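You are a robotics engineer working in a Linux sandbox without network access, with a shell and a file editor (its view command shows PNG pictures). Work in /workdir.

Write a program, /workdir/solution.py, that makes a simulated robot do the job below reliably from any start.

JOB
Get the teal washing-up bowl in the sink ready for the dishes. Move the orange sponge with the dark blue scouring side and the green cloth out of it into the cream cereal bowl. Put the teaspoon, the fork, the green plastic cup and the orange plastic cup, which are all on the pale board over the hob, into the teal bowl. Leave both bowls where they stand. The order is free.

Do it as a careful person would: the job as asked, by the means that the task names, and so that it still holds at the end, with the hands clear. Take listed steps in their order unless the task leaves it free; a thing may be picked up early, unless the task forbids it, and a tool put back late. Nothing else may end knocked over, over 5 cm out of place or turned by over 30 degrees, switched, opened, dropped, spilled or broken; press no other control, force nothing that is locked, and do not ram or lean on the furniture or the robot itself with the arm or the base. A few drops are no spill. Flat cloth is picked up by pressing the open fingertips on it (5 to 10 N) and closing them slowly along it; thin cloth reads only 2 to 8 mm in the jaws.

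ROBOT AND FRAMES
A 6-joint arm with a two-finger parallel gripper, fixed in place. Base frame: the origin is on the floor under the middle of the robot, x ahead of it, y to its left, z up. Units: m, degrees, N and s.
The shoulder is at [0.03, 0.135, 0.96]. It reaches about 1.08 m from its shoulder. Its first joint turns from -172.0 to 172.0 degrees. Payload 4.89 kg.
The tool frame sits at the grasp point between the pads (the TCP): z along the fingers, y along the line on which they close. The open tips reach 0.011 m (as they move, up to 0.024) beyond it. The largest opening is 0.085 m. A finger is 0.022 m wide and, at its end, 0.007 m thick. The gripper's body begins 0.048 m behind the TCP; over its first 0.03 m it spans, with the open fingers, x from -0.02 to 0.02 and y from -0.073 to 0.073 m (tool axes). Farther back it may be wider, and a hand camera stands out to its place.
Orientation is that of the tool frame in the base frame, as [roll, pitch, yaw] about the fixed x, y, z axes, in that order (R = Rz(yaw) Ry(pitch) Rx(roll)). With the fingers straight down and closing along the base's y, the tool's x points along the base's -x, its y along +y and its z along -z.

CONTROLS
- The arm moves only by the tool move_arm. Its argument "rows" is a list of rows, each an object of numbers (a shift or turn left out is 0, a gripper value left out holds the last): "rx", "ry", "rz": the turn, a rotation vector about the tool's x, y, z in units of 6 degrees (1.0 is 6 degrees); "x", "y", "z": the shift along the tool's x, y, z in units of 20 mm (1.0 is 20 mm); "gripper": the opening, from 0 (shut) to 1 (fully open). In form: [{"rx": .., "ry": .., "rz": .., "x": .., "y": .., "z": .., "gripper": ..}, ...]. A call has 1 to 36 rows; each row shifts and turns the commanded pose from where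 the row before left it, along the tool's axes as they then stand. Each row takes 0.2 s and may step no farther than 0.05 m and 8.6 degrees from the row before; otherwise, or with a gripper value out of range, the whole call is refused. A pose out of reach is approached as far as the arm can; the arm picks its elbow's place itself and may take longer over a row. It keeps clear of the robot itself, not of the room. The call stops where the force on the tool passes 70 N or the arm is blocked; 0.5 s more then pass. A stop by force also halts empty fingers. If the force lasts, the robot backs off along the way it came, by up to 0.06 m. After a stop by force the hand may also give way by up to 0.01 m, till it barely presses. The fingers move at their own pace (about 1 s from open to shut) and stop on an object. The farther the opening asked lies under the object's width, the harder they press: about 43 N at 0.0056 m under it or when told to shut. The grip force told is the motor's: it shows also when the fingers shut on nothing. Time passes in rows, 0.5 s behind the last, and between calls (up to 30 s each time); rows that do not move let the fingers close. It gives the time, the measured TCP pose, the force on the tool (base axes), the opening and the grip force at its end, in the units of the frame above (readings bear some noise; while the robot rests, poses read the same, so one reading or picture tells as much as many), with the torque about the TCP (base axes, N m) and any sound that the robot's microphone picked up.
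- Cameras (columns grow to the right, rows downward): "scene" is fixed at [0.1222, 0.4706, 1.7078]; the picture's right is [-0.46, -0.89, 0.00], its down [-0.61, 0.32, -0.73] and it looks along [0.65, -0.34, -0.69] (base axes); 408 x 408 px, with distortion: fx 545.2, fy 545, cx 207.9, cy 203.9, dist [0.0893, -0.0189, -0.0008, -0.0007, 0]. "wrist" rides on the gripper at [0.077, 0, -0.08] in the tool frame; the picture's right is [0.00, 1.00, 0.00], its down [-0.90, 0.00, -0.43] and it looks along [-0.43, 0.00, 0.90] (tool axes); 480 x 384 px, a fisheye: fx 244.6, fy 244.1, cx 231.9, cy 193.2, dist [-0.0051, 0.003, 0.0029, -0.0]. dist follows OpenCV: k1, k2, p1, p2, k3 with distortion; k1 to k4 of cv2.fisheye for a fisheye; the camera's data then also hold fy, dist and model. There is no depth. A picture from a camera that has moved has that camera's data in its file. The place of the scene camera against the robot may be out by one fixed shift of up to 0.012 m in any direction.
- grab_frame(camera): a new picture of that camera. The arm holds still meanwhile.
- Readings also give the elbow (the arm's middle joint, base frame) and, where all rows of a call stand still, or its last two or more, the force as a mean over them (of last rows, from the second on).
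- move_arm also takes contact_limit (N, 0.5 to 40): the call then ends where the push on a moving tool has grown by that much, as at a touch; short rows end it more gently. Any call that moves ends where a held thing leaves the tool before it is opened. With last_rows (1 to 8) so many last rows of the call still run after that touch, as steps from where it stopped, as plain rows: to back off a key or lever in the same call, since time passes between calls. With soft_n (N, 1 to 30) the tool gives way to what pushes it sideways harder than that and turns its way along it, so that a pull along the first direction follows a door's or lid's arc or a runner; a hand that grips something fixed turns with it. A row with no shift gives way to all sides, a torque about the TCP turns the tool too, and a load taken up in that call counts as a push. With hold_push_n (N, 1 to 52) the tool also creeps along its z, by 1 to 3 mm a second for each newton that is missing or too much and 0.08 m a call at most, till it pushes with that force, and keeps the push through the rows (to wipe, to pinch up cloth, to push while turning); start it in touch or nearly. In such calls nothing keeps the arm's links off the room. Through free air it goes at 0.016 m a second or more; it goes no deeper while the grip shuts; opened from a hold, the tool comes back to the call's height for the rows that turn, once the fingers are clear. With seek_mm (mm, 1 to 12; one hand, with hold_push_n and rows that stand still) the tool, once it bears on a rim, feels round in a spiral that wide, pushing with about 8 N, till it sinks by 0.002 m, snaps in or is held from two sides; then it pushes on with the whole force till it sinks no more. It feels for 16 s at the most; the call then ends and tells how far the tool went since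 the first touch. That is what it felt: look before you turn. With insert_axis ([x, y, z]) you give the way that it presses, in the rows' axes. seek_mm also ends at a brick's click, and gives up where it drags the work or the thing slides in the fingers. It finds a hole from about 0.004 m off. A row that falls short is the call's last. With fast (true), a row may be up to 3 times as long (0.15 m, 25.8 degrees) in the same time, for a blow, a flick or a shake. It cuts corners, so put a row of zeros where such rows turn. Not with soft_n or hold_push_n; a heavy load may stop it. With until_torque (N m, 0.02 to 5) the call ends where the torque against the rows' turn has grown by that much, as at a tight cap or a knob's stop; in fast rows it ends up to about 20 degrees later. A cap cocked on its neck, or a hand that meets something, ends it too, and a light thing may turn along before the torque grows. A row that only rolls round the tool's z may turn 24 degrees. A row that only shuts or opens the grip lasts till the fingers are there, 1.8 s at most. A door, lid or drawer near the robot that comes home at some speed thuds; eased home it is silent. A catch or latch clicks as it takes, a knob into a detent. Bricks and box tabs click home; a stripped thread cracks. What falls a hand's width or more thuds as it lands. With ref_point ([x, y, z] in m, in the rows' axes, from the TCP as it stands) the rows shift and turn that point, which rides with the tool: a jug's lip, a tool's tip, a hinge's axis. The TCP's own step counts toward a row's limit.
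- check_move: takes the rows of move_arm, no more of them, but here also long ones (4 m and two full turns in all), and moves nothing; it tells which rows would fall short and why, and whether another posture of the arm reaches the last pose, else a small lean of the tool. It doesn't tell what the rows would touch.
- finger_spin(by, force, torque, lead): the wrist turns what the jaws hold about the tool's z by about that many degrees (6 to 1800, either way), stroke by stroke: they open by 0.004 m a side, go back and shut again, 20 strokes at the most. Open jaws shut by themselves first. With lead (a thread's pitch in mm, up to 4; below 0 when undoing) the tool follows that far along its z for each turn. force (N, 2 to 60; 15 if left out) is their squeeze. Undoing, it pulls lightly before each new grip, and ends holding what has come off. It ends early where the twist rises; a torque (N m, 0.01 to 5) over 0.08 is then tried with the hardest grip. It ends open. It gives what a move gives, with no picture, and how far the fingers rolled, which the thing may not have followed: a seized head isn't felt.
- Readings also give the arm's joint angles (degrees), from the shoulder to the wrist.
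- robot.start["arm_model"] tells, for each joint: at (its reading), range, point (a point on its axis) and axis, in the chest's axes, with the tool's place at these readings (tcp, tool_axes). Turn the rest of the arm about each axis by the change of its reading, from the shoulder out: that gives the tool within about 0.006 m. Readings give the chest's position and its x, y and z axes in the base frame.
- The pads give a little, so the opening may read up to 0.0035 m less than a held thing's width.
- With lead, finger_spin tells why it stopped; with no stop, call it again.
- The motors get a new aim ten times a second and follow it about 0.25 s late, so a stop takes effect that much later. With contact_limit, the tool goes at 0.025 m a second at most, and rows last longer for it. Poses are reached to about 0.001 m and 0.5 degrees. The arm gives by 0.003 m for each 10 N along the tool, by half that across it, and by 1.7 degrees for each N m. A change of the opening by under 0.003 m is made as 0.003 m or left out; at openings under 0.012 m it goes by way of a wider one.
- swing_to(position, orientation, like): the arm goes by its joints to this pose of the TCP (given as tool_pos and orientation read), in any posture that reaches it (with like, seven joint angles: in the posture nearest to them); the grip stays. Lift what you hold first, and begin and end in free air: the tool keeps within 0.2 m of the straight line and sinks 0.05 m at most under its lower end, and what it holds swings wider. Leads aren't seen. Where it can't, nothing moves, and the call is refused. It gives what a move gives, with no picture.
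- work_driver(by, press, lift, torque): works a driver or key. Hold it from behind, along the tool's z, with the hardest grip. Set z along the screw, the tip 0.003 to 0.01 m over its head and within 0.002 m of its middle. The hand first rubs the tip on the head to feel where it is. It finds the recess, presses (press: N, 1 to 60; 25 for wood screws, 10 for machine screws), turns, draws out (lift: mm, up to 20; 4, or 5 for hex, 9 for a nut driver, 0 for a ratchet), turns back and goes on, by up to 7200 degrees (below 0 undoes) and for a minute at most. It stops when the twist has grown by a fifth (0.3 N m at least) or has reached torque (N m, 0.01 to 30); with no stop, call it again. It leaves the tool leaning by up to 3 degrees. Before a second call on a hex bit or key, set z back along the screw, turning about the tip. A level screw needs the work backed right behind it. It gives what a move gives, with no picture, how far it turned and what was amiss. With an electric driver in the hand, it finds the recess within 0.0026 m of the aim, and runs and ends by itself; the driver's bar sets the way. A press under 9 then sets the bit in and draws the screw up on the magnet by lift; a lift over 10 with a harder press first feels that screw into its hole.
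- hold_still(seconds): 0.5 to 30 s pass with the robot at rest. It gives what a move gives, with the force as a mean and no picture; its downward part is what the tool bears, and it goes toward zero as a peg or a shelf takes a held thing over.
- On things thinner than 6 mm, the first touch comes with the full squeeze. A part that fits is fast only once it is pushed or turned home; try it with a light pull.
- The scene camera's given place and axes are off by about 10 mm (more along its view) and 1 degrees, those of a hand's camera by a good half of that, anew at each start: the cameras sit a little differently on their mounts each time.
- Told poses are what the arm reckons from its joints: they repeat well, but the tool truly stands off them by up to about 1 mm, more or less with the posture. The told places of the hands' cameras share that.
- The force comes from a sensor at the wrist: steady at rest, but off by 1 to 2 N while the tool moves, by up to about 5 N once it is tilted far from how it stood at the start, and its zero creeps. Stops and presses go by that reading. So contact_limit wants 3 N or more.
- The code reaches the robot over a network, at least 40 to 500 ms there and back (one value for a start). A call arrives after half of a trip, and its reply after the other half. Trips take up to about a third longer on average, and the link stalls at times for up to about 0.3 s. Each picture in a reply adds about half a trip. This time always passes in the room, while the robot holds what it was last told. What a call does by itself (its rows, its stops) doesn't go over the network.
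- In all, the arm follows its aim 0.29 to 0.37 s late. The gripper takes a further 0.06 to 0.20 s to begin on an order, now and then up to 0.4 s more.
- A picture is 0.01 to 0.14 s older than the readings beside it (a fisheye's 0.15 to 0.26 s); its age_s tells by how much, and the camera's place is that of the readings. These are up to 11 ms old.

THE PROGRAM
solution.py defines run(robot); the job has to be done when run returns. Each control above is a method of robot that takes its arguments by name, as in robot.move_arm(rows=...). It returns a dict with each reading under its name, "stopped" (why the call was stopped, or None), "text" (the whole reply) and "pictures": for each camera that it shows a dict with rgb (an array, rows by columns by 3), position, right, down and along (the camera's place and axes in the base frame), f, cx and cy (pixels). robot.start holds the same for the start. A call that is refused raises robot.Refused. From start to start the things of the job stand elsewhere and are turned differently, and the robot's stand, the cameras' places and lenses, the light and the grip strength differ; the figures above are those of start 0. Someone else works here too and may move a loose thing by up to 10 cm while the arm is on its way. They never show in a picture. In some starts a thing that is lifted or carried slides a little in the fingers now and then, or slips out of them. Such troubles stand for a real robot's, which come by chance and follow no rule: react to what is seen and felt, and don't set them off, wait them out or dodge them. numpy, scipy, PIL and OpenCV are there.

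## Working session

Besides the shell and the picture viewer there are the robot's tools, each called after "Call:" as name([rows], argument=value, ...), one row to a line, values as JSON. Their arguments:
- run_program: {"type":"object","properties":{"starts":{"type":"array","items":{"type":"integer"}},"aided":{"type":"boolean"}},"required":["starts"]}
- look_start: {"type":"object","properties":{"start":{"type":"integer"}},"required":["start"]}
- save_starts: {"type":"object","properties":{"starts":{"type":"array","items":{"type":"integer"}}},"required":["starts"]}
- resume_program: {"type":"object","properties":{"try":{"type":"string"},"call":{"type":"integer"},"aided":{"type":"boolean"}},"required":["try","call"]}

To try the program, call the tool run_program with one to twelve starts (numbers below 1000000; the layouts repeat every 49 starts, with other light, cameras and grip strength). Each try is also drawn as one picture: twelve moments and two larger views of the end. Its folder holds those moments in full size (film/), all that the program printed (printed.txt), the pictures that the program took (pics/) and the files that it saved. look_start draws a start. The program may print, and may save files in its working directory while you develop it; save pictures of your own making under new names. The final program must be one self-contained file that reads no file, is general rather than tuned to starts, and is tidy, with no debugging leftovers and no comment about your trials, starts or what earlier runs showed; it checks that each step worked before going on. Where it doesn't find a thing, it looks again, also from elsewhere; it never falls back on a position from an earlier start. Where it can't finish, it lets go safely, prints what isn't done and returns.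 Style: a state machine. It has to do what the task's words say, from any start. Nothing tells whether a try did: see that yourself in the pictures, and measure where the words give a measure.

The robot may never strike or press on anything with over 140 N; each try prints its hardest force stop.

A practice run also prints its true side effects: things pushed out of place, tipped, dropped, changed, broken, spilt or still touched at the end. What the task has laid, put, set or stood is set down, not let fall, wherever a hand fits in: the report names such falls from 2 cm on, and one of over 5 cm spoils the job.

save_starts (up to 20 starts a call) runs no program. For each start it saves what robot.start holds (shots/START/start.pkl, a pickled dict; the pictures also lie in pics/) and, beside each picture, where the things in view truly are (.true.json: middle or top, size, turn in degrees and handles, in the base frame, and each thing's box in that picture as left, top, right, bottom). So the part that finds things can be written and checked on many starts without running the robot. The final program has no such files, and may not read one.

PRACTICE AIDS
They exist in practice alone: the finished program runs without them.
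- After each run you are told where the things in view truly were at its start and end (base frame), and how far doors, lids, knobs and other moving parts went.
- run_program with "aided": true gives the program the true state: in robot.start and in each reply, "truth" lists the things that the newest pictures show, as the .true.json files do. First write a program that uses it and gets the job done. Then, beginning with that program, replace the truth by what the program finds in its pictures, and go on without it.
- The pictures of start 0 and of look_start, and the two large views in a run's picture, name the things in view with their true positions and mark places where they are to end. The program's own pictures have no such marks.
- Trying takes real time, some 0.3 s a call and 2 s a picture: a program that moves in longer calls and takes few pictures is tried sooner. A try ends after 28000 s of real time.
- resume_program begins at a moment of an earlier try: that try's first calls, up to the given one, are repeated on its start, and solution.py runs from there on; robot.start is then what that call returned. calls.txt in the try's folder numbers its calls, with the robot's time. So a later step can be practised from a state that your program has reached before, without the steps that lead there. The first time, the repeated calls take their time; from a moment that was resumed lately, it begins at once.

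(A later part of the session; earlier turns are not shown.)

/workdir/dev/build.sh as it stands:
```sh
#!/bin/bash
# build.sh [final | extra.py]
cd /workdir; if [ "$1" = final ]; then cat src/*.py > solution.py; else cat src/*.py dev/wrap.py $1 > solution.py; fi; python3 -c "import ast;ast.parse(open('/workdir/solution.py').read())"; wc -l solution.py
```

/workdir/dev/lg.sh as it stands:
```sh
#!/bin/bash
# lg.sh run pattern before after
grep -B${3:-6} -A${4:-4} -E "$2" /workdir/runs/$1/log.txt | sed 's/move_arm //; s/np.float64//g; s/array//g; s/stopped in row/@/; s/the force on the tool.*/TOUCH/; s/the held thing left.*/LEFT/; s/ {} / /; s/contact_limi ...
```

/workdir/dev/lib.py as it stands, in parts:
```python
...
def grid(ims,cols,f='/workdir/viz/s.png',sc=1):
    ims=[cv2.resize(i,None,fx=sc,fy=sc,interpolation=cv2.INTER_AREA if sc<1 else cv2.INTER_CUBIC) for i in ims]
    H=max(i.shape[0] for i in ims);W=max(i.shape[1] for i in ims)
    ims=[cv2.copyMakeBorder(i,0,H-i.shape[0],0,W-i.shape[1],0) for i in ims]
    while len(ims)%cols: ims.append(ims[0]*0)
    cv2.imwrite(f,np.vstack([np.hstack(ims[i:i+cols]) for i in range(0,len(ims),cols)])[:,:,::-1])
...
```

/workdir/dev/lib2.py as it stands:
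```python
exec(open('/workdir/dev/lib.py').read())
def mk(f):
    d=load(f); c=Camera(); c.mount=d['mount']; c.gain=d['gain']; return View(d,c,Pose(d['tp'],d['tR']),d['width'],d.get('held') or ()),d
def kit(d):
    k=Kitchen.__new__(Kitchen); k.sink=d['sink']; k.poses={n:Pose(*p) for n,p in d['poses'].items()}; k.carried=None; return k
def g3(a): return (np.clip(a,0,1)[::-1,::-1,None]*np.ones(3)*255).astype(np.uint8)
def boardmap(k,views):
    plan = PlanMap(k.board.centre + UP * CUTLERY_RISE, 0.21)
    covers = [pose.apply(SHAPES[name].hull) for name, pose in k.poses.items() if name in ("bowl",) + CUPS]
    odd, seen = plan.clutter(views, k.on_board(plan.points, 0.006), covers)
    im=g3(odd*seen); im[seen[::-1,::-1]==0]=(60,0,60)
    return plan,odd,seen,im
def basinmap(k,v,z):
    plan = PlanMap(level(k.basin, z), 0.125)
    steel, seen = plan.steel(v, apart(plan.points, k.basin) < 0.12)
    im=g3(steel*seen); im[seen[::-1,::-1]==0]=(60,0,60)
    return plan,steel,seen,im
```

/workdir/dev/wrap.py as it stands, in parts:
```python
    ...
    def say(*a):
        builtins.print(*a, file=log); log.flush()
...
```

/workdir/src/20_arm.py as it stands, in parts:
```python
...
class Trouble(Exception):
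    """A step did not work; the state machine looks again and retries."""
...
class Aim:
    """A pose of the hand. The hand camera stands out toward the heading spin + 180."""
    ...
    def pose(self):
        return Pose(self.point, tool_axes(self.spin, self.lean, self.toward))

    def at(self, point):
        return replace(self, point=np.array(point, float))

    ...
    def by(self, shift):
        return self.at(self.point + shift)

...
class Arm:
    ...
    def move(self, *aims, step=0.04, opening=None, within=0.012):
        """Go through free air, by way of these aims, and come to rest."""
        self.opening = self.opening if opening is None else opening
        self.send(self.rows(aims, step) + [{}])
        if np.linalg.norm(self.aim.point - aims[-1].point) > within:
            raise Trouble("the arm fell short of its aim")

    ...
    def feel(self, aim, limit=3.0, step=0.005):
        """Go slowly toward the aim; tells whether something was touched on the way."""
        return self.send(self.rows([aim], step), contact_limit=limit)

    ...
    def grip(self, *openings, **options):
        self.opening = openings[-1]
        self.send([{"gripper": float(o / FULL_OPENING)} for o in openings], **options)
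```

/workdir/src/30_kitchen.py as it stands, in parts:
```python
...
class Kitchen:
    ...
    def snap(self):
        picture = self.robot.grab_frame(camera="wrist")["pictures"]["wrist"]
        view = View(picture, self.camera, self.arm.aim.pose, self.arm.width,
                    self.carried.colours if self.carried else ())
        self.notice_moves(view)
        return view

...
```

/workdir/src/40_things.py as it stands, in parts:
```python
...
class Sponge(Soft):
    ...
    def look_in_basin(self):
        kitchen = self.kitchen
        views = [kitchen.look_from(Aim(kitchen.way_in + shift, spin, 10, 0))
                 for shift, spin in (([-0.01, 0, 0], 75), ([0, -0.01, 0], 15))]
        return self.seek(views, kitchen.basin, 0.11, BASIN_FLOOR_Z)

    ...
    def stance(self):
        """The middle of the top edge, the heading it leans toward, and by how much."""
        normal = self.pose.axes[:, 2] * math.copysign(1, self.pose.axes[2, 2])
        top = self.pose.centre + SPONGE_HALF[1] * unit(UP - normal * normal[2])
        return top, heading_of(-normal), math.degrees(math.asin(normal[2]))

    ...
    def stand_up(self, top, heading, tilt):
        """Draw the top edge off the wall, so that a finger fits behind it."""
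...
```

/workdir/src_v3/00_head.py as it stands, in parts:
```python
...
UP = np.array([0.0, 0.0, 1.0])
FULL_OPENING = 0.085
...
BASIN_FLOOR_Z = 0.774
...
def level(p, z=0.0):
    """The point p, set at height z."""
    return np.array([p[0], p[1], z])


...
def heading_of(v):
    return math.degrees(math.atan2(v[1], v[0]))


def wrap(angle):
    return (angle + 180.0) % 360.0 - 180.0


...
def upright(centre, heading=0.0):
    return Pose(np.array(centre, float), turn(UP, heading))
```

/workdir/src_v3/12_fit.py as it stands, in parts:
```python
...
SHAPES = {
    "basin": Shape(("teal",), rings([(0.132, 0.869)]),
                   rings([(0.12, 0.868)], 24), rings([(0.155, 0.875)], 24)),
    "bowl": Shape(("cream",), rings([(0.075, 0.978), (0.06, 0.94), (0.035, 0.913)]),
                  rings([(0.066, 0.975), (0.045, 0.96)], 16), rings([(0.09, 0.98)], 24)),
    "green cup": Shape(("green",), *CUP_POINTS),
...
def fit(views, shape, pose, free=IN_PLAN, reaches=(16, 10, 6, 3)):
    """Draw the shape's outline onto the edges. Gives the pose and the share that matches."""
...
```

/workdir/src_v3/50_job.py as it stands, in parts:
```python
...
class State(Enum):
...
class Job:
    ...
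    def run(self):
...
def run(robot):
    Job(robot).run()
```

Call:
run_program(starts=[28,29,30,27], aided=true)

```text
start 28: the program ran to its end; ended at 191 s after 93 calls; force stops 0; side effects: none; picture: runs/031_start28/film.png
truly, at the start (base frame, m): scouring sponge middle [0.845, -0.229, 0.819]; cereal bowl middle [0.689, 0.155, 0.946], turned 173.0 degrees; microfibre cloth middle [0.824, -0.138, 0.792], its own corners [[0.768, -0.074, 0.842], [0.739, -0.21, 0.805], [0.875, -0.146, 0.812], [0.897, -0.11, 0.824]], 41% lying open; teaspoon middle [0.653, 0.331, 0.919], turned -176.0 degrees; washing-up bowl middle [0.816, -0.16, 0.824], turned -87.0 degrees; fork middle [0.69, 0.42, 0.923], turned 0.0 degrees; plastic cup middle [0.846, 0.16, 0.962], turned -165.0 degrees; plastic cup middle [0.89, 0.271, 0.962], turned -89.0 degrees
truly, at the end (base frame, m): scouring sponge middle [0.689, 0.129, 0.969]; cereal bowl middle [0.689, 0.159, 0.946], turned 173.0 degrees; microfibre cloth middle [0.692, 0.181, 0.967], its own corners [[0.665, 0.206, 0.943], [0.689, 0.129, 0.923], [0.737, 0.194, 0.962], [0.693, 0.212, 0.942]], 17% lying open; teaspoon middle [0.653, 0.331, 0.919], turned -176.0 degrees; washing-up bowl middle [0.816, -0.161, 0.824], turned -87.0 degrees; fork middle [0.69, 0.42, 0.923], turned 0.0 degrees; plastic cup middle [0.86, -0.162, 0.824], turned 166.0 degrees; plastic cup middle [0.89, 0.271, 0.962], turned -89.0 degrees; hob cover board middle [0.737, 0.279, 0.906], turned -93.0 degrees
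truly, parts that move: flame guard turns from 0 (shut) to 94 (open) degrees: 94 at the start, 94 to 94 on the way, 94 at the end; front ring knob turns from 0 (shut) to 150 (open) degrees: 0 at the start, 0 to 0 on the way, 0 at the end; rear ring knob turns from 0 (shut) to 150 (open) degrees: 0 at the start, 0 to 0 on the way, 0 at the end; folding leaf turns from 0 (shut) to 165 (open) degrees: -0 at the start, -0 to -0 on the way, -0 at the end; large ring knob turns from 0 (shut) to 150 (open) degrees: 0 at the start, 0 to 0 on the way, 0 at the end; tap spout turns from 0 (shut) to 90 (open) degrees: 0 at the start, 0 to 0 on the way, 0 at the end; sink plug's pull ring turns from 0 (shut) to 180 (open) degrees: -0 at the start, -0 to -0 on the way, -0 at the end; worktop lid turns from 0 (shut) to 97 (open) degrees: 97 at the start, 97 to 97 on the way, 97 at the end
The job is done.

start 29: the program ran to its end; ended at 197 s after 95 calls; force stops 0; side effects: none; picture: runs/031_start29/film.png
truly, at the start (base frame, m): scouring sponge middle [0.895, -0.229, 0.819]; cereal bowl middle [0.758, 0.183, 0.946], turned 80.0 degrees; microfibre cloth middle [0.874, -0.138, 0.792], its own corners [[0.818, -0.074, 0.842], [0.789, -0.21, 0.805], [0.925, -0.146, 0.812], [0.947, -0.11, 0.824]], 41% lying open; teaspoon middle [0.671, 0.352, 0.919], turned -8.0 degrees; washing-up bowl middle [0.866, -0.16, 0.824], turned -87.0 degrees; fork middle [0.74, 0.42, 0.923], turned 0.0 degrees; plastic cup middle [0.929, 0.132, 0.962], turned -116.0 degrees; plastic cup middle [0.939, 0.347, 0.962], turned -72.0 degrees
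truly, at the end (base frame, m): scouring sponge middle [0.756, 0.155, 0.975]; cereal bowl middle [0.758, 0.19, 0.946], turned 79.0 degrees; microfibre cloth middle [0.767, 0.214, 0.964], its own corners [[0.735, 0.243, 0.95], [0.748, 0.166, 0.923], [0.786, 0.224, 0.933], [0.764, 0.242, 0.942]], 16% lying open; teaspoon middle [0.671, 0.352, 0.919], turned -8.0 degrees; washing-up bowl middle [0.866, -0.161, 0.824], turned -87.0 degrees; fork middle [0.74, 0.42, 0.923], turned 0.0 degrees; plastic cup middle [0.929, 0.132, 0.962], turned -116.0 degrees; plastic cup middle [0.907, -0.161, 0.824], turned -107.0 degrees
truly, parts that move: flame guard turns from 0 (shut) to 94 (open) degrees: 94 at the start, 94 to 94 on the way, 94 at the end; front ring knob turns from 0 (shut) to 150 (open) degrees: 0 at the start, 0 to 0 on the way, 0 at the end; rear ring knob turns from 0 (shut) to 150 (open) degrees: 0 at the start, 0 to 0 on the way, 0 at the end; folding leaf turns from 0 (shut) to 165 (open) degrees: -0 at the start, -0 to -0 on the way, -0 at the end; large ring knob turns from 0 (shut) to 150 (open) degrees: 0 at the start, 0 to 0 on the way, 0 at the end; sink plug's pull ring turns from 0 (shut) to 180 (open) degrees: -0 at the start, -0 to -0 on the way, -0 at the end; worktop lid turns from 0 (shut) to 97 (open) degrees: 97 at the start, 97 to 97 on the way, 97 at the end; tap spout turns from 0 (shut) to 90 (open) degrees: 0 at the start, 0 to 0 on the way, 0 at the end
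FIND: the arm fell short of its aim
The job is done.

start 30: the program ran to its end; ended at 160 s after 80 calls; force stops 0; side effects: none; picture: runs/031_start30/film.png
truly, at the start (base frame, m): scouring sponge middle [0.895, -0.179, 0.819]; cereal bowl middle [0.715, 0.226, 0.946], turned 36.0 degrees; microfibre cloth middle [0.874, -0.088, 0.792], its own corners [[0.818, -0.024, 0.842], [0.789, -0.16, 0.805], [0.925, -0.096, 0.812], [0.947, -0.06, 0.824]], 41% lying open; teaspoon middle [0.653, 0.384, 0.919], turned 165.0 degrees; washing-up bowl middle [0.866, -0.11, 0.824], turned -87.0 degrees; fork middle [0.816, 0.444, 0.923], turned -114.0 degrees; plastic cup middle [0.918, 0.186, 0.962], turned -148.0 degrees; plastic cup middle [0.938, 0.337, 0.962], turned -31.0 degrees
truly, at the end (base frame, m): scouring sponge middle [0.855, -0.113, 0.788]; cereal bowl middle [0.717, 0.228, 0.946], turned 34.0 degrees; microfibre cloth middle [0.725, 0.231, 0.956], its own corners [[0.708, 0.233, 0.925], [0.683, 0.177, 0.959], [0.74, 0.223, 0.923], [0.731, 0.227, 0.922]], 18% lying open; teaspoon middle [0.653, 0.384, 0.919], turned 165.0 degrees; washing-up bowl middle [0.865, -0.111, 0.824], turned -87.0 degrees; fork middle [0.816, 0.444, 0.923], turned -114.0 degrees; plastic cup middle [0.918, 0.186, 0.962], turned -148.0 degrees; plastic cup middle [0.938, 0.337, 0.962], turned -31.0 degrees; tap spout middle [1.04, -0.166, 0.982], turned to 0.0 degrees (shut 0.0, open 90.0); bottle cap middle [0.772, -0.245, 0.795], turned 80.0 degrees; hot tap middle [1.051, -0.117, 0.876], turned to 0.0 degrees (shut 0.0, open 120.0); washing-up liquid bottle middle [0.871, -0.263, 0.795], turned 80.0 degrees; cold tap middle [1.051, -0.219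, 0.877], turned to 0.0 degrees (shut 0.0, open 120.0); spout hinge middle [1.073, -0.167, 0.879], turned to 0.0 degrees (shut 0.0, open 88.0); folding leaf middle [1.129, 0.05, 1.091], turned to -0.0 degrees (shut 0.0, open 165.0); worktop lid middle [1.165, 0.047, 1.049], turned to 97.0 degrees (shut 0.0, open 97.0)
truly, parts that move: flame guard turns from 0 (shut) to 94 (open) degrees: 94 at the start, 94 to 94 on the way, 94 at the end; rear ring knob turns from 0 (shut) to 150 (open) degrees: 0 at the start, 0 to 0 on the way, 0 at the end; front ring knob turns from 0 (shut) to 150 (open) degrees: 0 at the start, 0 to 0 on the way, 0 at the end; large ring knob turns from 0 (shut) to 150 (open) degrees: 0 at the start, 0 to 0 on the way, 0 at the end; folding leaf turns from 0 (shut) to 165 (open) degrees: -0 at the start, -0 to -0 on the way, -0 at the end; sink plug's pull ring turns from 0 (shut) to 180 (open) degrees: -0 at the start, -0 to -0 on the way, -0 at the end; worktop lid turns from 0 (shut) to 97 (open) degrees: 97 at the start, 97 to 97 on the way, 97 at the end; tap spout turns from 0 (shut) to 90 (open) degrees: 0 at the start, 0 to 0 on the way, 0 at the end
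Traceback (most recent call last):
  File "solution.py", line 1540, in run
    try: experiment(job)
         ~~~~~~~~~~^^^^^
  File "solution.py", line 1582, in experiment
    job.run()
    ~~~~~~~^^
  File "solution.py", line 1375, in run
    state = getattr(self, state.name.lower())()
  File "solution.py", line 1436, in grasp
    self.thing.grasp()
    ~~~~~~~~~~~~~~~~^^
  File "solution.py", line 1580, in grasp
    raise SystemError('end')
SystemError: end

start 27: the program ran to its end; ended at 173 s after 81 calls; force stops 0; side effects: none; picture: runs/031_start27/film.png
truly, at the start (base frame, m): scouring sponge middle [0.895, -0.229, 0.819]; cereal bowl middle [0.722, 0.16, 0.946], turned -10.0 degrees; microfibre cloth middle [0.874, -0.138, 0.792], its own corners [[0.818, -0.074, 0.842], [0.789, -0.21, 0.805], [0.925, -0.146, 0.812], [0.947, -0.11, 0.824]], 41% lying open; teaspoon middle [0.691, 0.333, 0.919], turned -139.0 degrees; washing-up bowl middle [0.866, -0.161, 0.824], turned -87.0 degrees; fork middle [0.74, 0.42, 0.923], turned 0.0 degrees; plastic cup middle [0.882, 0.189, 0.962], turned -75.0 degrees; plastic cup middle [0.871, 0.337, 0.962], turned 98.0 degrees
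truly, at the end (base frame, m): scouring sponge middle [0.841, -0.178, 0.788]; cereal bowl middle [0.722, 0.16, 0.946], turned -10.0 degrees; microfibre cloth middle [0.727, 0.167, 0.956], its own corners [[0.704, 0.162, 0.924], [0.714, 0.102, 0.952], [0.759, 0.157, 0.929], [0.731, 0.168, 0.922]], 22% lying open; teaspoon middle [0.691, 0.333, 0.919], turned -139.0 degrees; washing-up bowl middle [0.86, -0.17, 0.824], turned -85.0 degrees; fork middle [0.74, 0.42, 0.923], turned 0.0 degrees; plastic cup middle [0.882, 0.189, 0.962], turned -75.0 degrees; plastic cup middle [0.871, 0.337, 0.962], turned 98.0 degrees; tap spout middle [1.04, -0.216, 0.982], turned to 0.0 degrees (shut 0.0, open 90.0); bottle cap middle [0.772, -0.295, 0.795], turned 80.0 degrees; hot tap middle [1.05, -0.167, 0.876], turned to 0.0 degrees (shut 0.0, open 120.0); washing-up liquid bottle middle [0.87, -0.313, 0.795], turned 80.0 degrees; cold tap middle [1.05, -0.269, 0.877], turned to 0.0 degrees (shut 0.0, open 120.0); spout hinge middle [1.073, -0.217, 0.879], turned to 0.0 degrees (shut 0.0, open 88.0); folding leaf middle [1.129, 0.0, 1.091], turned to -0.0 degrees (shut 0.0, open 165.0); worktop lid middle [1.165, -0.003, 1.049], turned to 97.0 degrees (shut 0.0, open 97.0)
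truly, parts that move: flame guard turns from 0 (shut) to 94 (open) degrees: 94 at the start, 94 to 94 on the way, 94 at the end; rear ring knob turns from 0 (shut) to 150 (open) degrees: 0 at the start, 0 to 0 on the way, 0 at the end; front ring knob turns from 0 (shut) to 150 (open) degrees: 0 at the start, 0 to 0 on the way, 0 at the end; large ring knob turns from 0 (shut) to 150 (open) degrees: 0 at the start, 0 to 0 on the way, 0 at the end; folding leaf turns from 0 (shut) to 165 (open) degrees: -0 at the start, -0 to -0 on the way, -0 at the end; sink plug's pull ring turns from 0 (shut) to 180 (open) degrees: -0 at the start, -0 to -0 on the way, -0 at the end; tap spout turns from 0 (shut) to 90 (open) degrees: 0 at the start, 0 to 0 on the way, 0 at the end; hot tap turns from 0 (shut) to 120 (open) degrees: 0 at the start, 0 to 0 on the way, 0 at the end
Traceback (most recent call last):
  File "solution.py", line 1540, in run
    try: experiment(job)
         ~~~~~~~~~~^^^^^
  File "solution.py", line 1582, in experiment
    job.run()
    ~~~~~~~^^
  File "solution.py", line 1375, in run
    state = getattr(self, state.name.lower())()
  File "solution.py", line 1436, in grasp
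    self.thing.grasp()
    ~~~~~~~~~~~~~~~~^^
  File "solution.py", line 1580, in grasp
    raise SystemError('end')
SystemError: end
```

```bash
cd /workdir; dev/lg.sh 031_start28 '^#T' 3 22 | cut -c1-150; dev/lg.sh 031_start29 'FIND: the' 3 1 | cut -c1-150; for s in 30 27; do echo == $s; sed -n '/^# tilt/,$p' runs/031_start$s/log.txt | grep -E "^#|contact_limit| w 0.0[78].* [1-9][0-9.]* " | sed "s/'corners.*//; s/move_arm //; s/stopped in row/@/; s/the force on.*//" | cut -c1-150; done
```

```text
61 7 t 135.8 [0.8464, 0.1582, 1.0222] F [0.5, 1.2, 1.2] w 0.0 30.5  
62 3 t 137.3 [0.8463, 0.158, 1.0819] F [0.1, 1.2, 0.2] w 0.0 30.6  
63 picture 17 wrist | cup [0.816, 0.197, 0.962] -167.0 0
#T [([0.816, 0.197, 0.962], 0, -167.0), ([0.89, 0.271, 0.962], 0, -89.0)]
64 4 t 140.3 [0.8244, 0.1508, 1.0422] F [-0.1, 1.2, 1.9] w 0.0848 0.0  
65 picture 18 wrist
66 5 t 142.5 [0.7941, 0.1863, 1.0416] F [0.9, 1.0, 0.9] w 0.0848 0.0  
67 picture 19 wrist
68 3 t 144.2 [0.7963, 0.188, 1.0354] F [0.5, 2.2, 0.5] w 0.0848 0.0  
69 11 {'cl': 4} t 147.2 [0.8162, 0.1952, 0.9898] F [0.6, 1.2, 0.9] w 0.0848 0.1  
70 1 t 148.5 [0.8162, 0.1952, 0.9901] F [0.2, 1.4, 1.8] w 0.0727 8.2  
71 1 t 150.4 [0.8161, 0.1952, 0.9902] F [0.2, 0.8, 1.4] w 0.0727 22.2  
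# grip orange cup [0.8161 0.1952 0.9902] -157 25 22 pose (([0.816 , 0.1956, 0.962 ]), 0)
72 5 t 152.1 [0.7963, 0.1952, 1.0293] F [0.5, 1.7, 0.5] w 0.0727 21.8  
73 20 t 157.5 [0.7564, -0.1526, 1.0507] F [0.6, 1.1, 0.3] w 0.0727 22.1  
74 picture 20 wrist | cup [0.758, -0.152, 1.023] 166.0 0
75 11 t 160.7 [0.8588, -0.1632, 0.9019] F [1.0, 1.8, 0.6] w 0.0727 21.9  
76 13 {'cl': 3.0} t 163.8 [0.8594, -0.163, 0.8522] F [1.0, 2.0, 1.2] w 0.0727 21.9 @ 13: TOUCH
77 1 t 165.2 [0.8583, -0.1633, 0.8521] F [0.9, 2.4, 0.4] w 0.0848 0.1  
78 11 t 168.2 [0.8329, -0.1619, 0.9759] F [1.4, 1.7, 0.6] w 0.0848 0.0  
79 8 t 170.6 [0.7507, -0.1501, 1.0798] F [0.8, 1.7, 0.3] w 0.0848 0.0  
80 picture 21 wrist | cup [0.86, -0.162, 0.824] 166.0 0
81 11 t 173.9 [0.7026, 0.1336, 1.1401] F [0.8, 0.8, 0.9] w 0.0848 0.0  
82 picture 22 wrist
83 8 t 176.6 [0.7275, 0.3174, 1.1393] F [0.4, 0.7, 1.0] w 0.0848 0.0  
84 picture 23 wrist
# Moving the green cup.
59 11 t 133.2 [0.9405, 0.3278, 1.0518] F [-0.3, -0.5, -0.1] w 0.0 27.1  
60 3 t 134.1 [0.9571, 0.3343, 1.0405] F [-0.3, -0.4, -0.8] w 0.0 27.4  
# FIND: the arm fell short of its aim
61 6 t 136.1 [0.9126, 0.3177, 1.1209] F [-0.3, -0.4, -0.8] w 0.0 27.5  
== 30
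# tilt 74.07018916129195 [ 0.86491669 -0.1167165   0.80235178] [{'name': 'scouring sponge', 'centre': [0.87, -0.114, 0.788], 
46 8 {'contact_limit': 15} t 104.0 [0.865, -0.1174, 0.7972] F [0.5, -0.2, 5.1] w 0.0853 1.7  
#T held [[0.873, -0.115, 0.798]]
#T open [[0.876, -0.112, 0.788]]
# tilt 76.18359076175186 [ 0.86896623 -0.11513905  0.80130757] [{'name': 'scouring sponge', 'centre': [0.876, -0.112, 0.788], 
58 8 {'contact_limit': 15} t 126.3 [0.8695, -0.1153, 0.7977] F [1.8, 0.9, 5.7] w 0.0853 1.4  
59 1 {} t 127.6 [0.8702, -0.1155, 0.7999] F [2.2, 1.0, 7.8] w 0.072 5.4  
60 5 {} t 129.4 [0.8688, -0.1152, 0.8241] F [0.7, 0.3, -0.2] w 0.0708 1.4  
#T held [[0.873, -0.112, 0.806]]
#T open [[0.868, -0.114, 0.788]]
# tilt 84.73182806687107 [ 0.86479193 -0.11525408  0.79660023] [{'name': 'scouring sponge', 'centre': [0.868, -0.114, 0.788], 
70 9 {'contact_limit': 15} t 145.7 [0.8652, -0.1157, 0.7954] F [0.2, 0.1, 3.0] w 0.0853 0.1  
71 1 {} t 147.1 [0.8648, -0.116, 0.7974] F [-0.1, 1.6, 6.1] w 0.0716 7.8  
72 5 {} t 148.8 [0.8646, -0.1156, 0.824] F [1.2, 0.2, -1.2] w 0.0703 3.7  
#T held [[0.866, -0.113, 0.803]]
#T open [[0.855, -0.113, 0.788]]
== 27
# tilt 81.25737049286286 [ 0.86591308 -0.1664888   0.79872644] [{'name': 'scouring sponge', 'centre': [0.87, -0.165, 0.788], 
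47 9 {'contact_limit': 15} t 110.7 [0.8663, -0.1673, 0.7961] F [0.2, -1.6, 2.1] w 0.0853 0.2  
#T held [[0.871, -0.165, 0.832]]
#T open [[0.863, -0.166, 0.811]]
# tilt 82.03135095439791 [ 0.85575844 -0.15050731  0.79802067] [{'name': 'scouring sponge', 'centre': [0.858, -0.148, 0.788], 
59 9 {'contact_limit': 15} t 134.9 [0.857, -0.1505, 0.7957] F [1.0, -0.5, 3.1] w 0.0853 0.6  
60 1 {} t 136.4 [0.8569, -0.1505, 0.7959] F [1.4, -0.8, 2.9] w 0.0708 1.5  
#T held [[0.856, -0.149, 0.811]]
#T open [[0.851, -0.15, 0.808]]
# tilt 79.61758314349859 [ 0.83226047 -0.15740563  0.80254913] [{'name': 'scouring sponge', 'centre': [0.834, -0.154, 0.788], 
71 9 {'contact_limit': 15} t 156.2 [0.8324, -0.1574, 0.7945] F [-0.9, 0.5, 1.8] w 0.0853 0.0  
#T held [[0.836, -0.156, 0.831]]
#T open [[0.837, -0.159, 0.81]]
```

```bash
cd /workdir && python3 - <<'E'
exec(open('/workdir/dev/lib2.py').read())
import re
ims=[]
for s in (30,27):
    L=open(f'/workdir/runs/031_start{s}/log.txt').read()
    ns=[int(x) for x in re.findall(r'picture (\d+)[^\n]*\n#T',L)]; t=int(re.findall(r'picture (\d+)[^\n]*\n# tilt',L)[0])
    for m in [t]+ns[:4]:
        v,d=mk(f'/workdir/runs/031_start{s}/f{m:02d}_wrist.pkl'); ims+=[(v.rgb*255*1.4).clip(0,255).astype(np.uint8)]
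        T=[x for x in d['truth'] if 'sponge' in x['name']][0]; print(s,m,T['corners'],T['top_z'])
grid(ims,5,sc=.55)
E
```

```text
30 14 [[0.922, -0.14, 0.789], [0.892, -0.061, 0.786], [0.818, -0.091, 0.786], [0.848, -0.169, 0.787]] 0.804
30 15 [[0.925, -0.14, 0.794], [0.892, -0.062, 0.804], [0.821, -0.093, 0.797], [0.852, -0.17, 0.796]] 0.825
30 16 [[0.93, -0.135, 0.789], [0.895, -0.057, 0.786], [0.822, -0.091, 0.786], [0.857, -0.168, 0.787]] 0.804
30 19 [[0.926, -0.136, 0.798], [0.894, -0.059, 0.804], [0.819, -0.092, 0.813], [0.852, -0.168, 0.809]] 0.835
30 20 [[0.921, -0.138, 0.789], [0.888, -0.059, 0.787], [0.814, -0.092, 0.786], [0.848, -0.169, 0.787]] 0.803
27 14 [[0.922, -0.191, 0.789], [0.892, -0.111, 0.786], [0.818, -0.141, 0.786], [0.848, -0.22, 0.787]] 0.804
27 15 [[0.919, -0.184, 0.804], [0.896, -0.119, 0.855], [0.824, -0.147, 0.857], [0.846, -0.212, 0.807]] 0.873
27 16 [[0.909, -0.196, 0.79], [0.893, -0.121, 0.83], [0.816, -0.138, 0.83], [0.832, -0.213, 0.79]] 0.848
27 19 [[0.898, -0.184, 0.788], [0.88, -0.102, 0.787], [0.813, -0.118, 0.833], [0.832, -0.199, 0.833]] 0.849
27 20 [[0.896, -0.185, 0.79], [0.878, -0.102, 0.79], [0.806, -0.119, 0.826], [0.824, -0.2, 0.826]] 0.844
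```

View /workdir/viz/s.png

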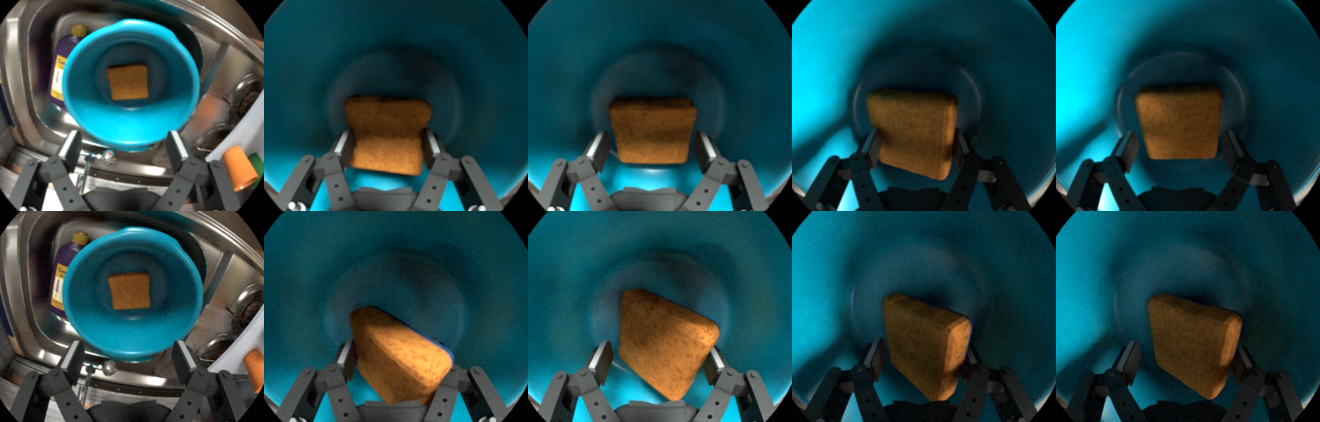

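```bash
cd /workdir && cat > dev/x7.py <<'E'


def experiment(job):
    V = int(os.getcwd().split('start')[-1]) % 4
    T = {t.name: t for t in job.things}
    k, arm = job.kitchen, job.arm
    s = T['sponge']; job.things = [T['cloth'], s]
    def tr(tag):
        k.snap(); t = [t for t in job.box['truth'] if 'sponge' in t['name']][0]
        say('#T', tag, 'w', arm.width, arm.squeeze, 'tcp', arm.aim.point, 'c', t['centre'], 'z', [c[2] for c in t['corners']])
    def grasp():
        n = 0
        for _ in range(9):
            top, heading, tilt = s.stance()
            say('# tilt', round(tilt), s.pose.centre.round(3), [t['centre'] for t in job.box['truth'] if 'sponge' in t['name']])
            if tilt < 60:
                s.stand_up(top, heading, 70); s.look_in_basin(); continue
            h0 = heading_of(s.pose.axes[:, 0])
            p = fit([k.snap()], SHAPES['sponge'], upright(level(s.pose.centre, BASIN_FLOOR_Z + .016), h0), (0, 1, 5))[0]
            say('# flat', p.centre.round(3))
            h = min((heading_of(p.axes[:, 0]) + q for q in (0, 90, 180, 270)), key=lambda h: abs(wrap(h - (0, 80)[n % 2])))
            aim = Aim(level(p.centre, BASIN_FLOOR_Z + 0.012), h, 0, 0)
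            arm.move(aim.at(k.way_in), aim.by(UP * .1), aim.by(UP * .04), opening=FULL_OPENING)
            arm.feel(aim, 10)
            shut = (0.05, 0.03, 0.01, 0.0)[V]
            arm.grip(*np.linspace(0.08, shut, 10), hold_push_n=4); arm.grip(shut, shut); tr('shut')
            try: arm.move(arm.aim.by(UP * .07), step=.015)
            except Trouble as e: say('#T', e)
            tr('lifted')
            arm.feel(arm.aim.by(UP * -.06), 4); arm.grip(FULL_OPENING, FULL_OPENING)
            try: arm.move(aim.at(k.way_in))
            except Trouble as e: say('#T', e)
            s.look_in_basin(); n += 1
            if n == 3: break
        job.tries[State.REVIEW] = 9; job.things = []
        raise Trouble('end')
    s.grasp = grasp
    job.run()
E
dev/build.sh dev/x7.py
```

```text
1579 solution.py
```

Call:
run_program(starts=[28,29,30,27], aided=true)

```text
start 28: the program ran to its end; ended at 156 s after 69 calls; force stops 0; side effects: sponge is still touched; picture: runs/032_start28/film.png
truly, at the start (base frame, m): scouring sponge middle [0.845, -0.229, 0.819]; cereal bowl middle [0.689, 0.155, 0.946], turned 173.0 degrees; microfibre cloth middle [0.824, -0.138, 0.792], its own corners [[0.768, -0.074, 0.842], [0.739, -0.21, 0.805], [0.875, -0.146, 0.812], [0.897, -0.11, 0.824]], 41% lying open; teaspoon middle [0.653, 0.331, 0.919], turned -176.0 degrees; washing-up bowl middle [0.816, -0.16, 0.824], turned -87.0 degrees; fork middle [0.69, 0.42, 0.923], turned 0.0 degrees; plastic cup middle [0.846, 0.16, 0.962], turned -165.0 degrees; plastic cup middle [0.89, 0.271, 0.962], turned -89.0 degrees
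truly, at the end (base frame, m): scouring sponge middle [0.786, -0.171, 0.996]; cereal bowl middle [0.689, 0.155, 0.946], turned 173.0 degrees; microfibre cloth middle [0.695, 0.163, 0.954], its own corners [[0.665, 0.161, 0.923], [0.675, 0.095, 0.959], [0.714, 0.14, 0.922], [0.694, 0.16, 0.922]], 19% lying open; teaspoon middle [0.653, 0.331, 0.919], turned -176.0 degrees; washing-up bowl middle [0.816, -0.159, 0.824], turned -87.0 degrees; fork middle [0.69, 0.42, 0.923], turned 0.0 degrees; plastic cup middle [0.846, 0.16, 0.962], turned -165.0 degrees; plastic cup middle [0.89, 0.271, 0.962], turned -89.0 degrees; tap spout middle [0.99, -0.216, 0.982], turned to 0.0 degrees (shut 0.0, open 90.0); bottle cap middle [0.722, -0.295, 0.795], turned 80.0 degrees; hot tap middle [1.001, -0.167, 0.876], turned to 0.0 degrees (shut 0.0, open 120.0); washing-up liquid bottle middle [0.821, -0.313, 0.795], turned 80.0 degrees; cold tap middle [1.001, -0.269, 0.877], turned to 0.0 degrees (shut 0.0, open 120.0); spout hinge middle [1.023, -0.217, 0.879], turned to 0.0 degrees (shut 0.0, open 88.0); folding leaf middle [1.079, 0.0, 1.091], turned to -0.0 degrees (shut 0.0, open 165.0); worktop lid middle [1.115, -0.003, 1.049], turned to 97.0 degrees (shut 0.0, open 97.0)
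truly, parts that move: flame guard turns from 0 (shut) to 94 (open) degrees: 94 at the start, 94 to 94 on the way, 94 at the end; front ring knob turns from 0 (shut) to 150 (open) degrees: 0 at the start, 0 to 0 on the way, 0 at the end; rear ring knob turns from 0 (shut) to 150 (open) degrees: 0 at the start, 0 to 0 on the way, 0 at the end; folding leaf turns from 0 (shut) to 165 (open) degrees: -0 at the start, -0 to -0 on the way, -0 at the end; large ring knob turns from 0 (shut) to 150 (open) degrees: 0 at the start, 0 to 0 on the way, 0 at the end; tap spout turns from 0 (shut) to 90 (open) degrees: 0 at the start, 0 to 0 on the way, 0 at the end; sink plug's pull ring turns from 0 (shut) to 180 (open) degrees: -0 at the start, -0 to -0 on the way, -0 at the end; worktop lid turns from 0 (shut) to 97 (open) degrees: 97 at the start, 97 to 97 on the way, 97 at the end
Traceback (most recent call last):
  File "solution.py", line 1540, in run
    try: experiment(job)
         ~~~~~~~~~~^^^^^
  File "solution.py", line 1579, in experiment
    job.run()
    ~~~~~~~^^
  File "solution.py", line 1375, in run
    state = getattr(self, state.name.lower())()
  File "solution.py", line 1436, in grasp
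    self.thing.grasp()
    ~~~~~~~~~~~~~~~~^^
  File "solution.py", line 1555, in grasp
    top, heading, tilt = s.stance()
                         ~~~~~~~~^^
  File "solution.py", line 1080, in stance
    normal = self.pose.axes[:, 2] * math.copysign(1, self.pose.axes[2, 2])
             ^^^^^^^^^
  File "solution.py", line 892, in pose
    return self.kitchen.poses[self.name]
           ~~~~~~~~~~~~~~~~~~^^^^^^^^^^^
KeyError: 'sponge'

start 29: the program ran to its end; ended at 130 s after 60 calls; force stops 0; side effects: sponge is still touched; picture: runs/032_start29/film.png
truly, at the start (base frame, m): scouring sponge middle [0.895, -0.229, 0.819]; cereal bowl middle [0.758, 0.183, 0.946], turned 80.0 degrees; microfibre cloth middle [0.874, -0.138, 0.792], its own corners [[0.818, -0.074, 0.842], [0.789, -0.21, 0.805], [0.925, -0.146, 0.812], [0.947, -0.11, 0.824]], 41% lying open; teaspoon middle [0.671, 0.352, 0.919], turned -8.0 degrees; washing-up bowl middle [0.866, -0.16, 0.824], turned -87.0 degrees; fork middle [0.74, 0.42, 0.923], turned 0.0 degrees; plastic cup middle [0.929, 0.132, 0.962], turned -116.0 degrees; plastic cup middle [0.939, 0.347, 0.962], turned -72.0 degrees
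truly, at the end (base frame, m): scouring sponge middle [0.837, -0.17, 0.997]; cereal bowl middle [0.758, 0.183, 0.946], turned 80.0 degrees; microfibre cloth middle [0.758, 0.188, 0.954], its own corners [[0.728, 0.187, 0.923], [0.749, 0.122, 0.96], [0.781, 0.164, 0.923], [0.756, 0.19, 0.922]], 20% lying open; teaspoon middle [0.671, 0.352, 0.919], turned -8.0 degrees; washing-up bowl middle [0.865, -0.158, 0.824], turned -87.0 degrees; fork middle [0.74, 0.42, 0.923], turned 0.0 degrees; plastic cup middle [0.929, 0.132, 0.962], turned -116.0 degrees; plastic cup middle [0.939, 0.347, 0.962], turned -72.0 degrees; tap spout middle [1.04, -0.216, 0.982], turned to 0.0 degrees (shut 0.0, open 90.0); bottle cap middle [0.772, -0.295, 0.795], turned 80.0 degrees; hot tap middle [1.051, -0.167, 0.876], turned to 0.0 degrees (shut 0.0, open 120.0); washing-up liquid bottle middle [0.871, -0.313, 0.795], turned 80.0 degrees; cold tap middle [1.051, -0.269, 0.877], turned to 0.0 degrees (shut 0.0, open 120.0); spout hinge middle [1.073, -0.217, 0.879], turned to 0.0 degrees (shut 0.0, open 88.0); folding leaf middle [1.129, 0.0, 1.091], turned to -0.0 degrees (shut 0.0, open 165.0); worktop lid middle [1.165, -0.003, 1.049], turned to 97.0 degrees (shut 0.0, open 97.0)
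truly, parts that move: flame guard turns from 0 (shut) to 94 (open) degrees: 94 at the start, 94 to 94 on the way, 94 at the end; front ring knob turns from 0 (shut) to 150 (open) degrees: 0 at the start, 0 to 0 on the way, 0 at the end; rear ring knob turns from 0 (shut) to 150 (open) degrees: 0 at the start, 0 to 0 on the way, 0 at the end; folding leaf turns from 0 (shut) to 165 (open) degrees: -0 at the start, -0 to -0 on the way, -0 at the end; large ring knob turns from 0 (shut) to 150 (open) degrees: 0 at the start, 0 to 0 on the way, 0 at the end; sink plug's pull ring turns from 0 (shut) to 180 (open) degrees: -0 at the start, -0 to -0 on the way, -0 at the end; worktop lid turns from 0 (shut) to 97 (open) degrees: 97 at the start, 97 to 97 on the way, 97 at the end; tap spout turns from 0 (shut) to 90 (open) degrees: 0 at the start, 0 to 0 on the way, 0 at the end
Traceback (most recent call last):
  File "solution.py", line 1540, in run
    try: experiment(job)
         ~~~~~~~~~~^^^^^
  File "solution.py", line 1579, in experiment
    job.run()
    ~~~~~~~^^
  File "solution.py", line 1375, in run
    state = getattr(self, state.name.lower())()
  File "solution.py", line 1436, in grasp
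    self.thing.grasp()
    ~~~~~~~~~~~~~~~~^^
  File "solution.py", line 1555, in grasp
    top, heading, tilt = s.stance()
                         ~~~~~~~~^^
  File "solution.py", line 1080, in stance
    normal = self.pose.axes[:, 2] * math.copysign(1, self.pose.axes[2, 2])
             ^^^^^^^^^
  File "solution.py", line 892, in pose
    return self.kitchen.poses[self.name]
           ~~~~~~~~~~~~~~~~~~^^^^^^^^^^^
KeyError: 'sponge'

start 30: the program ran to its end; ended at 194 s after 91 calls; force stops 0; side effects: none; picture: runs/032_start30/film.png
truly, at the start (base frame, m): scouring sponge middle [0.895, -0.179, 0.819]; cereal bowl middle [0.715, 0.226, 0.946], turned 36.0 degrees; microfibre cloth middle [0.874, -0.088, 0.792], its own corners [[0.818, -0.024, 0.842], [0.789, -0.16, 0.805], [0.925, -0.096, 0.812], [0.947, -0.06, 0.824]], 41% lying open; teaspoon middle [0.653, 0.384, 0.919], turned 165.0 degrees; washing-up bowl middle [0.866, -0.11, 0.824], turned -87.0 degrees; fork middle [0.816, 0.444, 0.923], turned -114.0 degrees; plastic cup middle [0.918, 0.186, 0.962], turned -148.0 degrees; plastic cup middle [0.938, 0.337, 0.962], turned -31.0 degrees
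truly, at the end (base frame, m): scouring sponge middle [0.841, -0.074, 0.788]; cereal bowl middle [0.718, 0.227, 0.946], turned 35.0 degrees; microfibre cloth middle [0.722, 0.228, 0.957], its own corners [[0.704, 0.221, 0.923], [0.686, 0.184, 0.96], [0.766, 0.224, 0.937], [0.725, 0.223, 0.923]], 17% lying open; teaspoon middle [0.653, 0.384, 0.919], turned 165.0 degrees; washing-up bowl middle [0.843, -0.105, 0.824], turned -99.0 degrees; fork middle [0.816, 0.444, 0.923], turned -114.0 degrees; plastic cup middle [0.918, 0.186, 0.962], turned -148.0 degrees; plastic cup middle [0.938, 0.337, 0.962], turned -31.0 degrees
truly, parts that move: flame guard turns from 0 (shut) to 94 (open) degrees: 94 at the start, 94 to 94 on the way, 94 at the end; rear ring knob turns from 0 (shut) to 150 (open) degrees: 0 at the start, 0 to 0 on the way, 0 at the end; front ring knob turns from 0 (shut) to 150 (open) degrees: 0 at the start, 0 to 0 on the way, 0 at the end; large ring knob turns from 0 (shut) to 150 (open) degrees: 0 at the start, 0 to 0 on the way, 0 at the end; folding leaf turns from 0 (shut) to 165 (open) degrees: -0 at the start, -0 to -0 on the way, -0 at the end; sink plug's pull ring turns from 0 (shut) to 180 (open) degrees: -0 at the start, -0 to -0 on the way, -0 at the end; worktop lid turns from 0 (shut) to 97 (open) degrees: 97 at the start, 97 to 97 on the way, 97 at the end; tap spout turns from 0 (shut) to 90 (open) degrees: 0 at the start, 0 to 0 on the way, 0 at the end
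GRASP: end
The job is done.

start 27: the program ran to its end; ended at 170 s after 75 calls; force stops 0; side effects: sponge is still touched; picture: runs/032_start27/film.png
truly, at the start (base frame, m): scouring sponge middle [0.895, -0.229, 0.819]; cereal bowl middle [0.722, 0.16, 0.946], turned -10.0 degrees; microfibre cloth middle [0.874, -0.138, 0.792], its own corners [[0.818, -0.074, 0.842], [0.789, -0.21, 0.805], [0.925, -0.146, 0.812], [0.947, -0.11, 0.824]], 41% lying open; teaspoon middle [0.691, 0.333, 0.919], turned -139.0 degrees; washing-up bowl middle [0.866, -0.161, 0.824], turned -87.0 degrees; fork middle [0.74, 0.42, 0.923], turned 0.0 degrees; plastic cup middle [0.882, 0.189, 0.962], turned -75.0 degrees; plastic cup middle [0.871, 0.337, 0.962], turned 98.0 degrees
truly, at the end (base frame, m): scouring sponge middle [0.833, -0.175, 1.013]; cereal bowl middle [0.722, 0.16, 0.946], turned -10.0 degrees; microfibre cloth middle [0.73, 0.167, 0.954], its own corners [[0.706, 0.151, 0.923], [0.71, 0.108, 0.943], [0.751, 0.132, 0.93], [0.723, 0.166, 0.922]], 23% lying open; teaspoon middle [0.691, 0.333, 0.919], turned -139.0 degrees; washing-up bowl middle [0.858, -0.16, 0.824], turned -87.0 degrees; fork middle [0.74, 0.42, 0.923], turned 0.0 degrees; plastic cup middle [0.882, 0.189, 0.962], turned -75.0 degrees; plastic cup middle [0.871, 0.337, 0.962], turned 98.0 degrees; tap spout middle [1.04, -0.216, 0.982], turned to 0.0 degrees (shut 0.0, open 90.0); bottle cap middle [0.772, -0.295, 0.795], turned 80.0 degrees; hot tap middle [1.05, -0.167, 0.876], turned to 0.0 degrees (shut 0.0, open 120.0); washing-up liquid bottle middle [0.87, -0.313, 0.795], turned 80.0 degrees; cold tap middle [1.05, -0.269, 0.877], turned to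 0.0 degrees (shut 0.0, open 120.0); spout hinge middle [1.073, -0.217, 0.879], turned to 0.0 degrees (shut 0.0, open 88.0); folding leaf middle [1.129, 0.0, 1.091], turned to -0.0 degrees (shut 0.0, open 165.0); worktop lid middle [1.165, -0.003, 1.049], turned to 97.0 degrees (shut 0.0, open 97.0)
truly, parts that move: flame guard turns from 0 (shut) to 94 (open) degrees: 94 at the start, 94 to 94 on the way, 94 at the end; rear ring knob turns from 0 (shut) to 150 (open) degrees: 0 at the start, 0 to 0 on the way, 0 at the end; front ring knob turns from 0 (shut) to 150 (open) degrees: 0 at the start, 0 to 0 on the way, 0 at the end; large ring knob turns from 0 (shut) to 150 (open) degrees: 0 at the start, 0 to 0 on the way, 0 at the end; folding leaf turns from 0 (shut) to 165 (open) degrees: -0 at the start, -0 to -0 on the way, -0 at the end; sink plug's pull ring turns from 0 (shut) to 180 (open) degrees: -0 at the start, -0 to -0 on the way, -0 at the end; tap spout turns from 0 (shut) to 90 (open) degrees: 0 at the start, 0 to 0 on the way, 0 at the end; hot tap turns from 0 (shut) to 120 (open) degrees: 0 at the start, 0 to 0 on the way, 0 at the end
Traceback (most recent call last):
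  File "solution.py", line 1540, in run
    try: experiment(job)
         ~~~~~~~~~~^^^^^
  File "solution.py", line 1579, in experiment
    job.run()
    ~~~~~~~^^
  File "solution.py", line 1375, in run
    state = getattr(self, state.name.lower())()
  File "solution.py", line 1436, in grasp
    self.thing.grasp()
    ~~~~~~~~~~~~~~~~^^
  File "solution.py", line 1555, in grasp
    top, heading, tilt = s.stance()
                         ~~~~~~~~^^
  File "solution.py", line 1080, in stance
    normal = self.pose.axes[:, 2] * math.copysign(1, self.pose.axes[2, 2])
             ^^^^^^^^^
  File "solution.py", line 892, in pose
    return self.kitchen.poses[self.name]
           ~~~~~~~~~~~~~~~~~~^^^^^^^^^^^
KeyError: 'sponge'
```

```bash
cd /workdir && R=$(ls runs | tail -1 | cut -c1-3); for s in 28 29 30 27; do echo == $s; grep -E "^#T|^# (tilt|flat|[A-Z]+:)" runs/${R}_start$s/log.txt | cut -c1-140; done
```

```text
== 28
# tilt 21 [ 0.844 -0.231  0.822] [[0.845, -0.23, 0.819]]
# tilt 44 [ 0.817 -0.167  0.795] [[0.82, -0.165, 0.788]]
# tilt 81 [ 0.818 -0.169  0.799] [[0.82, -0.165, 0.788]]
# flat [ 0.82  -0.166  0.79 ]
#T shut w 0.052 8.1 tcp [ 0.82   -0.1658  0.7955] c [0.821, -0.165, 0.802] z [0.789, 0.815, 0.813, 0.791]
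#T lifted w 0.0516 5.4 tcp [ 0.8197 -0.1659  0.8632] c [0.82, -0.164, 0.867] z [0.852, 0.883, 0.882, 0.853]
== 29
# tilt 21 [ 0.892 -0.231  0.822] [[0.895, -0.23, 0.819]]
# tilt 84 [ 0.866 -0.168  0.797] [[0.87, -0.165, 0.788]]
# flat [ 0.868 -0.166  0.79 ]
#T shut w 0.0333 8.3 tcp [ 0.8682 -0.1673  0.7968] c [0.871, -0.165, 0.809] z [0.789, 0.822, 0.817, 0.788]
#T lifted w 0.0328 7.6 tcp [ 0.8681 -0.1657  0.8637] c [0.871, -0.163, 0.876] z [0.854, 0.889, 0.884, 0.854]
== 30
# tilt 21 [ 0.893 -0.179  0.821] [[0.895, -0.18, 0.819]]
# tilt 84 [ 0.867 -0.117  0.797] [[0.87, -0.115, 0.788]]
# flat [ 0.868 -0.115  0.79 ]
#T shut w 0.016 20.7 tcp [ 0.8693 -0.1156  0.7984] c [0.871, -0.115, 0.812] z [0.812, 0.841, 0.838, 0.812]
#T lifted w 0.016 21.1 tcp [ 0.8687 -0.1149  0.8662] c [0.87, -0.114, 0.879] z [0.878, 0.908, 0.905, 0.878]
# tilt 82 [ 0.853 -0.076  0.796] [[0.853, -0.075, 0.788]]
# flat [ 0.855 -0.075  0.79 ]
#T shut w 0.0252 29.7 tcp [ 0.8541 -0.0751  0.7983] c [0.854, -0.074, 0.791] z [0.788, 0.784, 0.79, 0.784]
#T lifted w 0.0172 26.7 tcp [ 0.8543 -0.0748  0.8657] c [0.854, -0.074, 0.87] z [0.859, 0.867, 0.873, 0.867]
# tilt 79 [ 0.859 -0.075  0.798] [[0.859, -0.073, 0.788]]
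# flat [ 0.861 -0.074  0.79 ]
#T shut w 0.0147 19.2 tcp [ 0.8626 -0.0744  0.8162] c [0.854, -0.066, 0.792] z [0.793, 0.786, 0.786, 0.8]
#T lifted w 0.0115 7.4 tcp [ 0.8606 -0.0733  0.881 ] c [0.848, -0.054, 0.838] z [0.854, 0.839, 0.826, 0.849]
# GRASP: end
== 27
# tilt 20 [ 0.891 -0.23   0.823] [[0.895, -0.23, 0.819]]
# tilt 81 [ 0.866 -0.166  0.799] [[0.87, -0.165, 0.788]]
# flat [ 0.868 -0.163  0.79 ]
#T shut w 0.0128 31.4 tcp [ 0.868  -0.1641  0.7985] c [0.869, -0.164, 0.812] z [0.785, 0.841, 0.833, 0.812]
#T lifted w 0.0128 31.2 tcp [ 0.8677 -0.1634  0.8666] c [0.869, -0.163, 0.879] z [0.878, 0.909, 0.901, 0.878]
# tilt 89 [ 0.85  -0.126  0.799] [[0.853, -0.123, 0.79]]
# flat [ 0.852 -0.125  0.79 ]
#T shut w 0.0132 29.2 tcp [ 0.8527 -0.1249  0.7988] c [0.853, -0.127, 0.811] z [0.787, 0.786, 0.833, 0.842]
#T lifted w 0.0132 28.8 tcp [ 0.8523 -0.1249  0.8659] c [0.852, -0.127, 0.878] z [0.877, 0.853, 0.9, 0.91]
```

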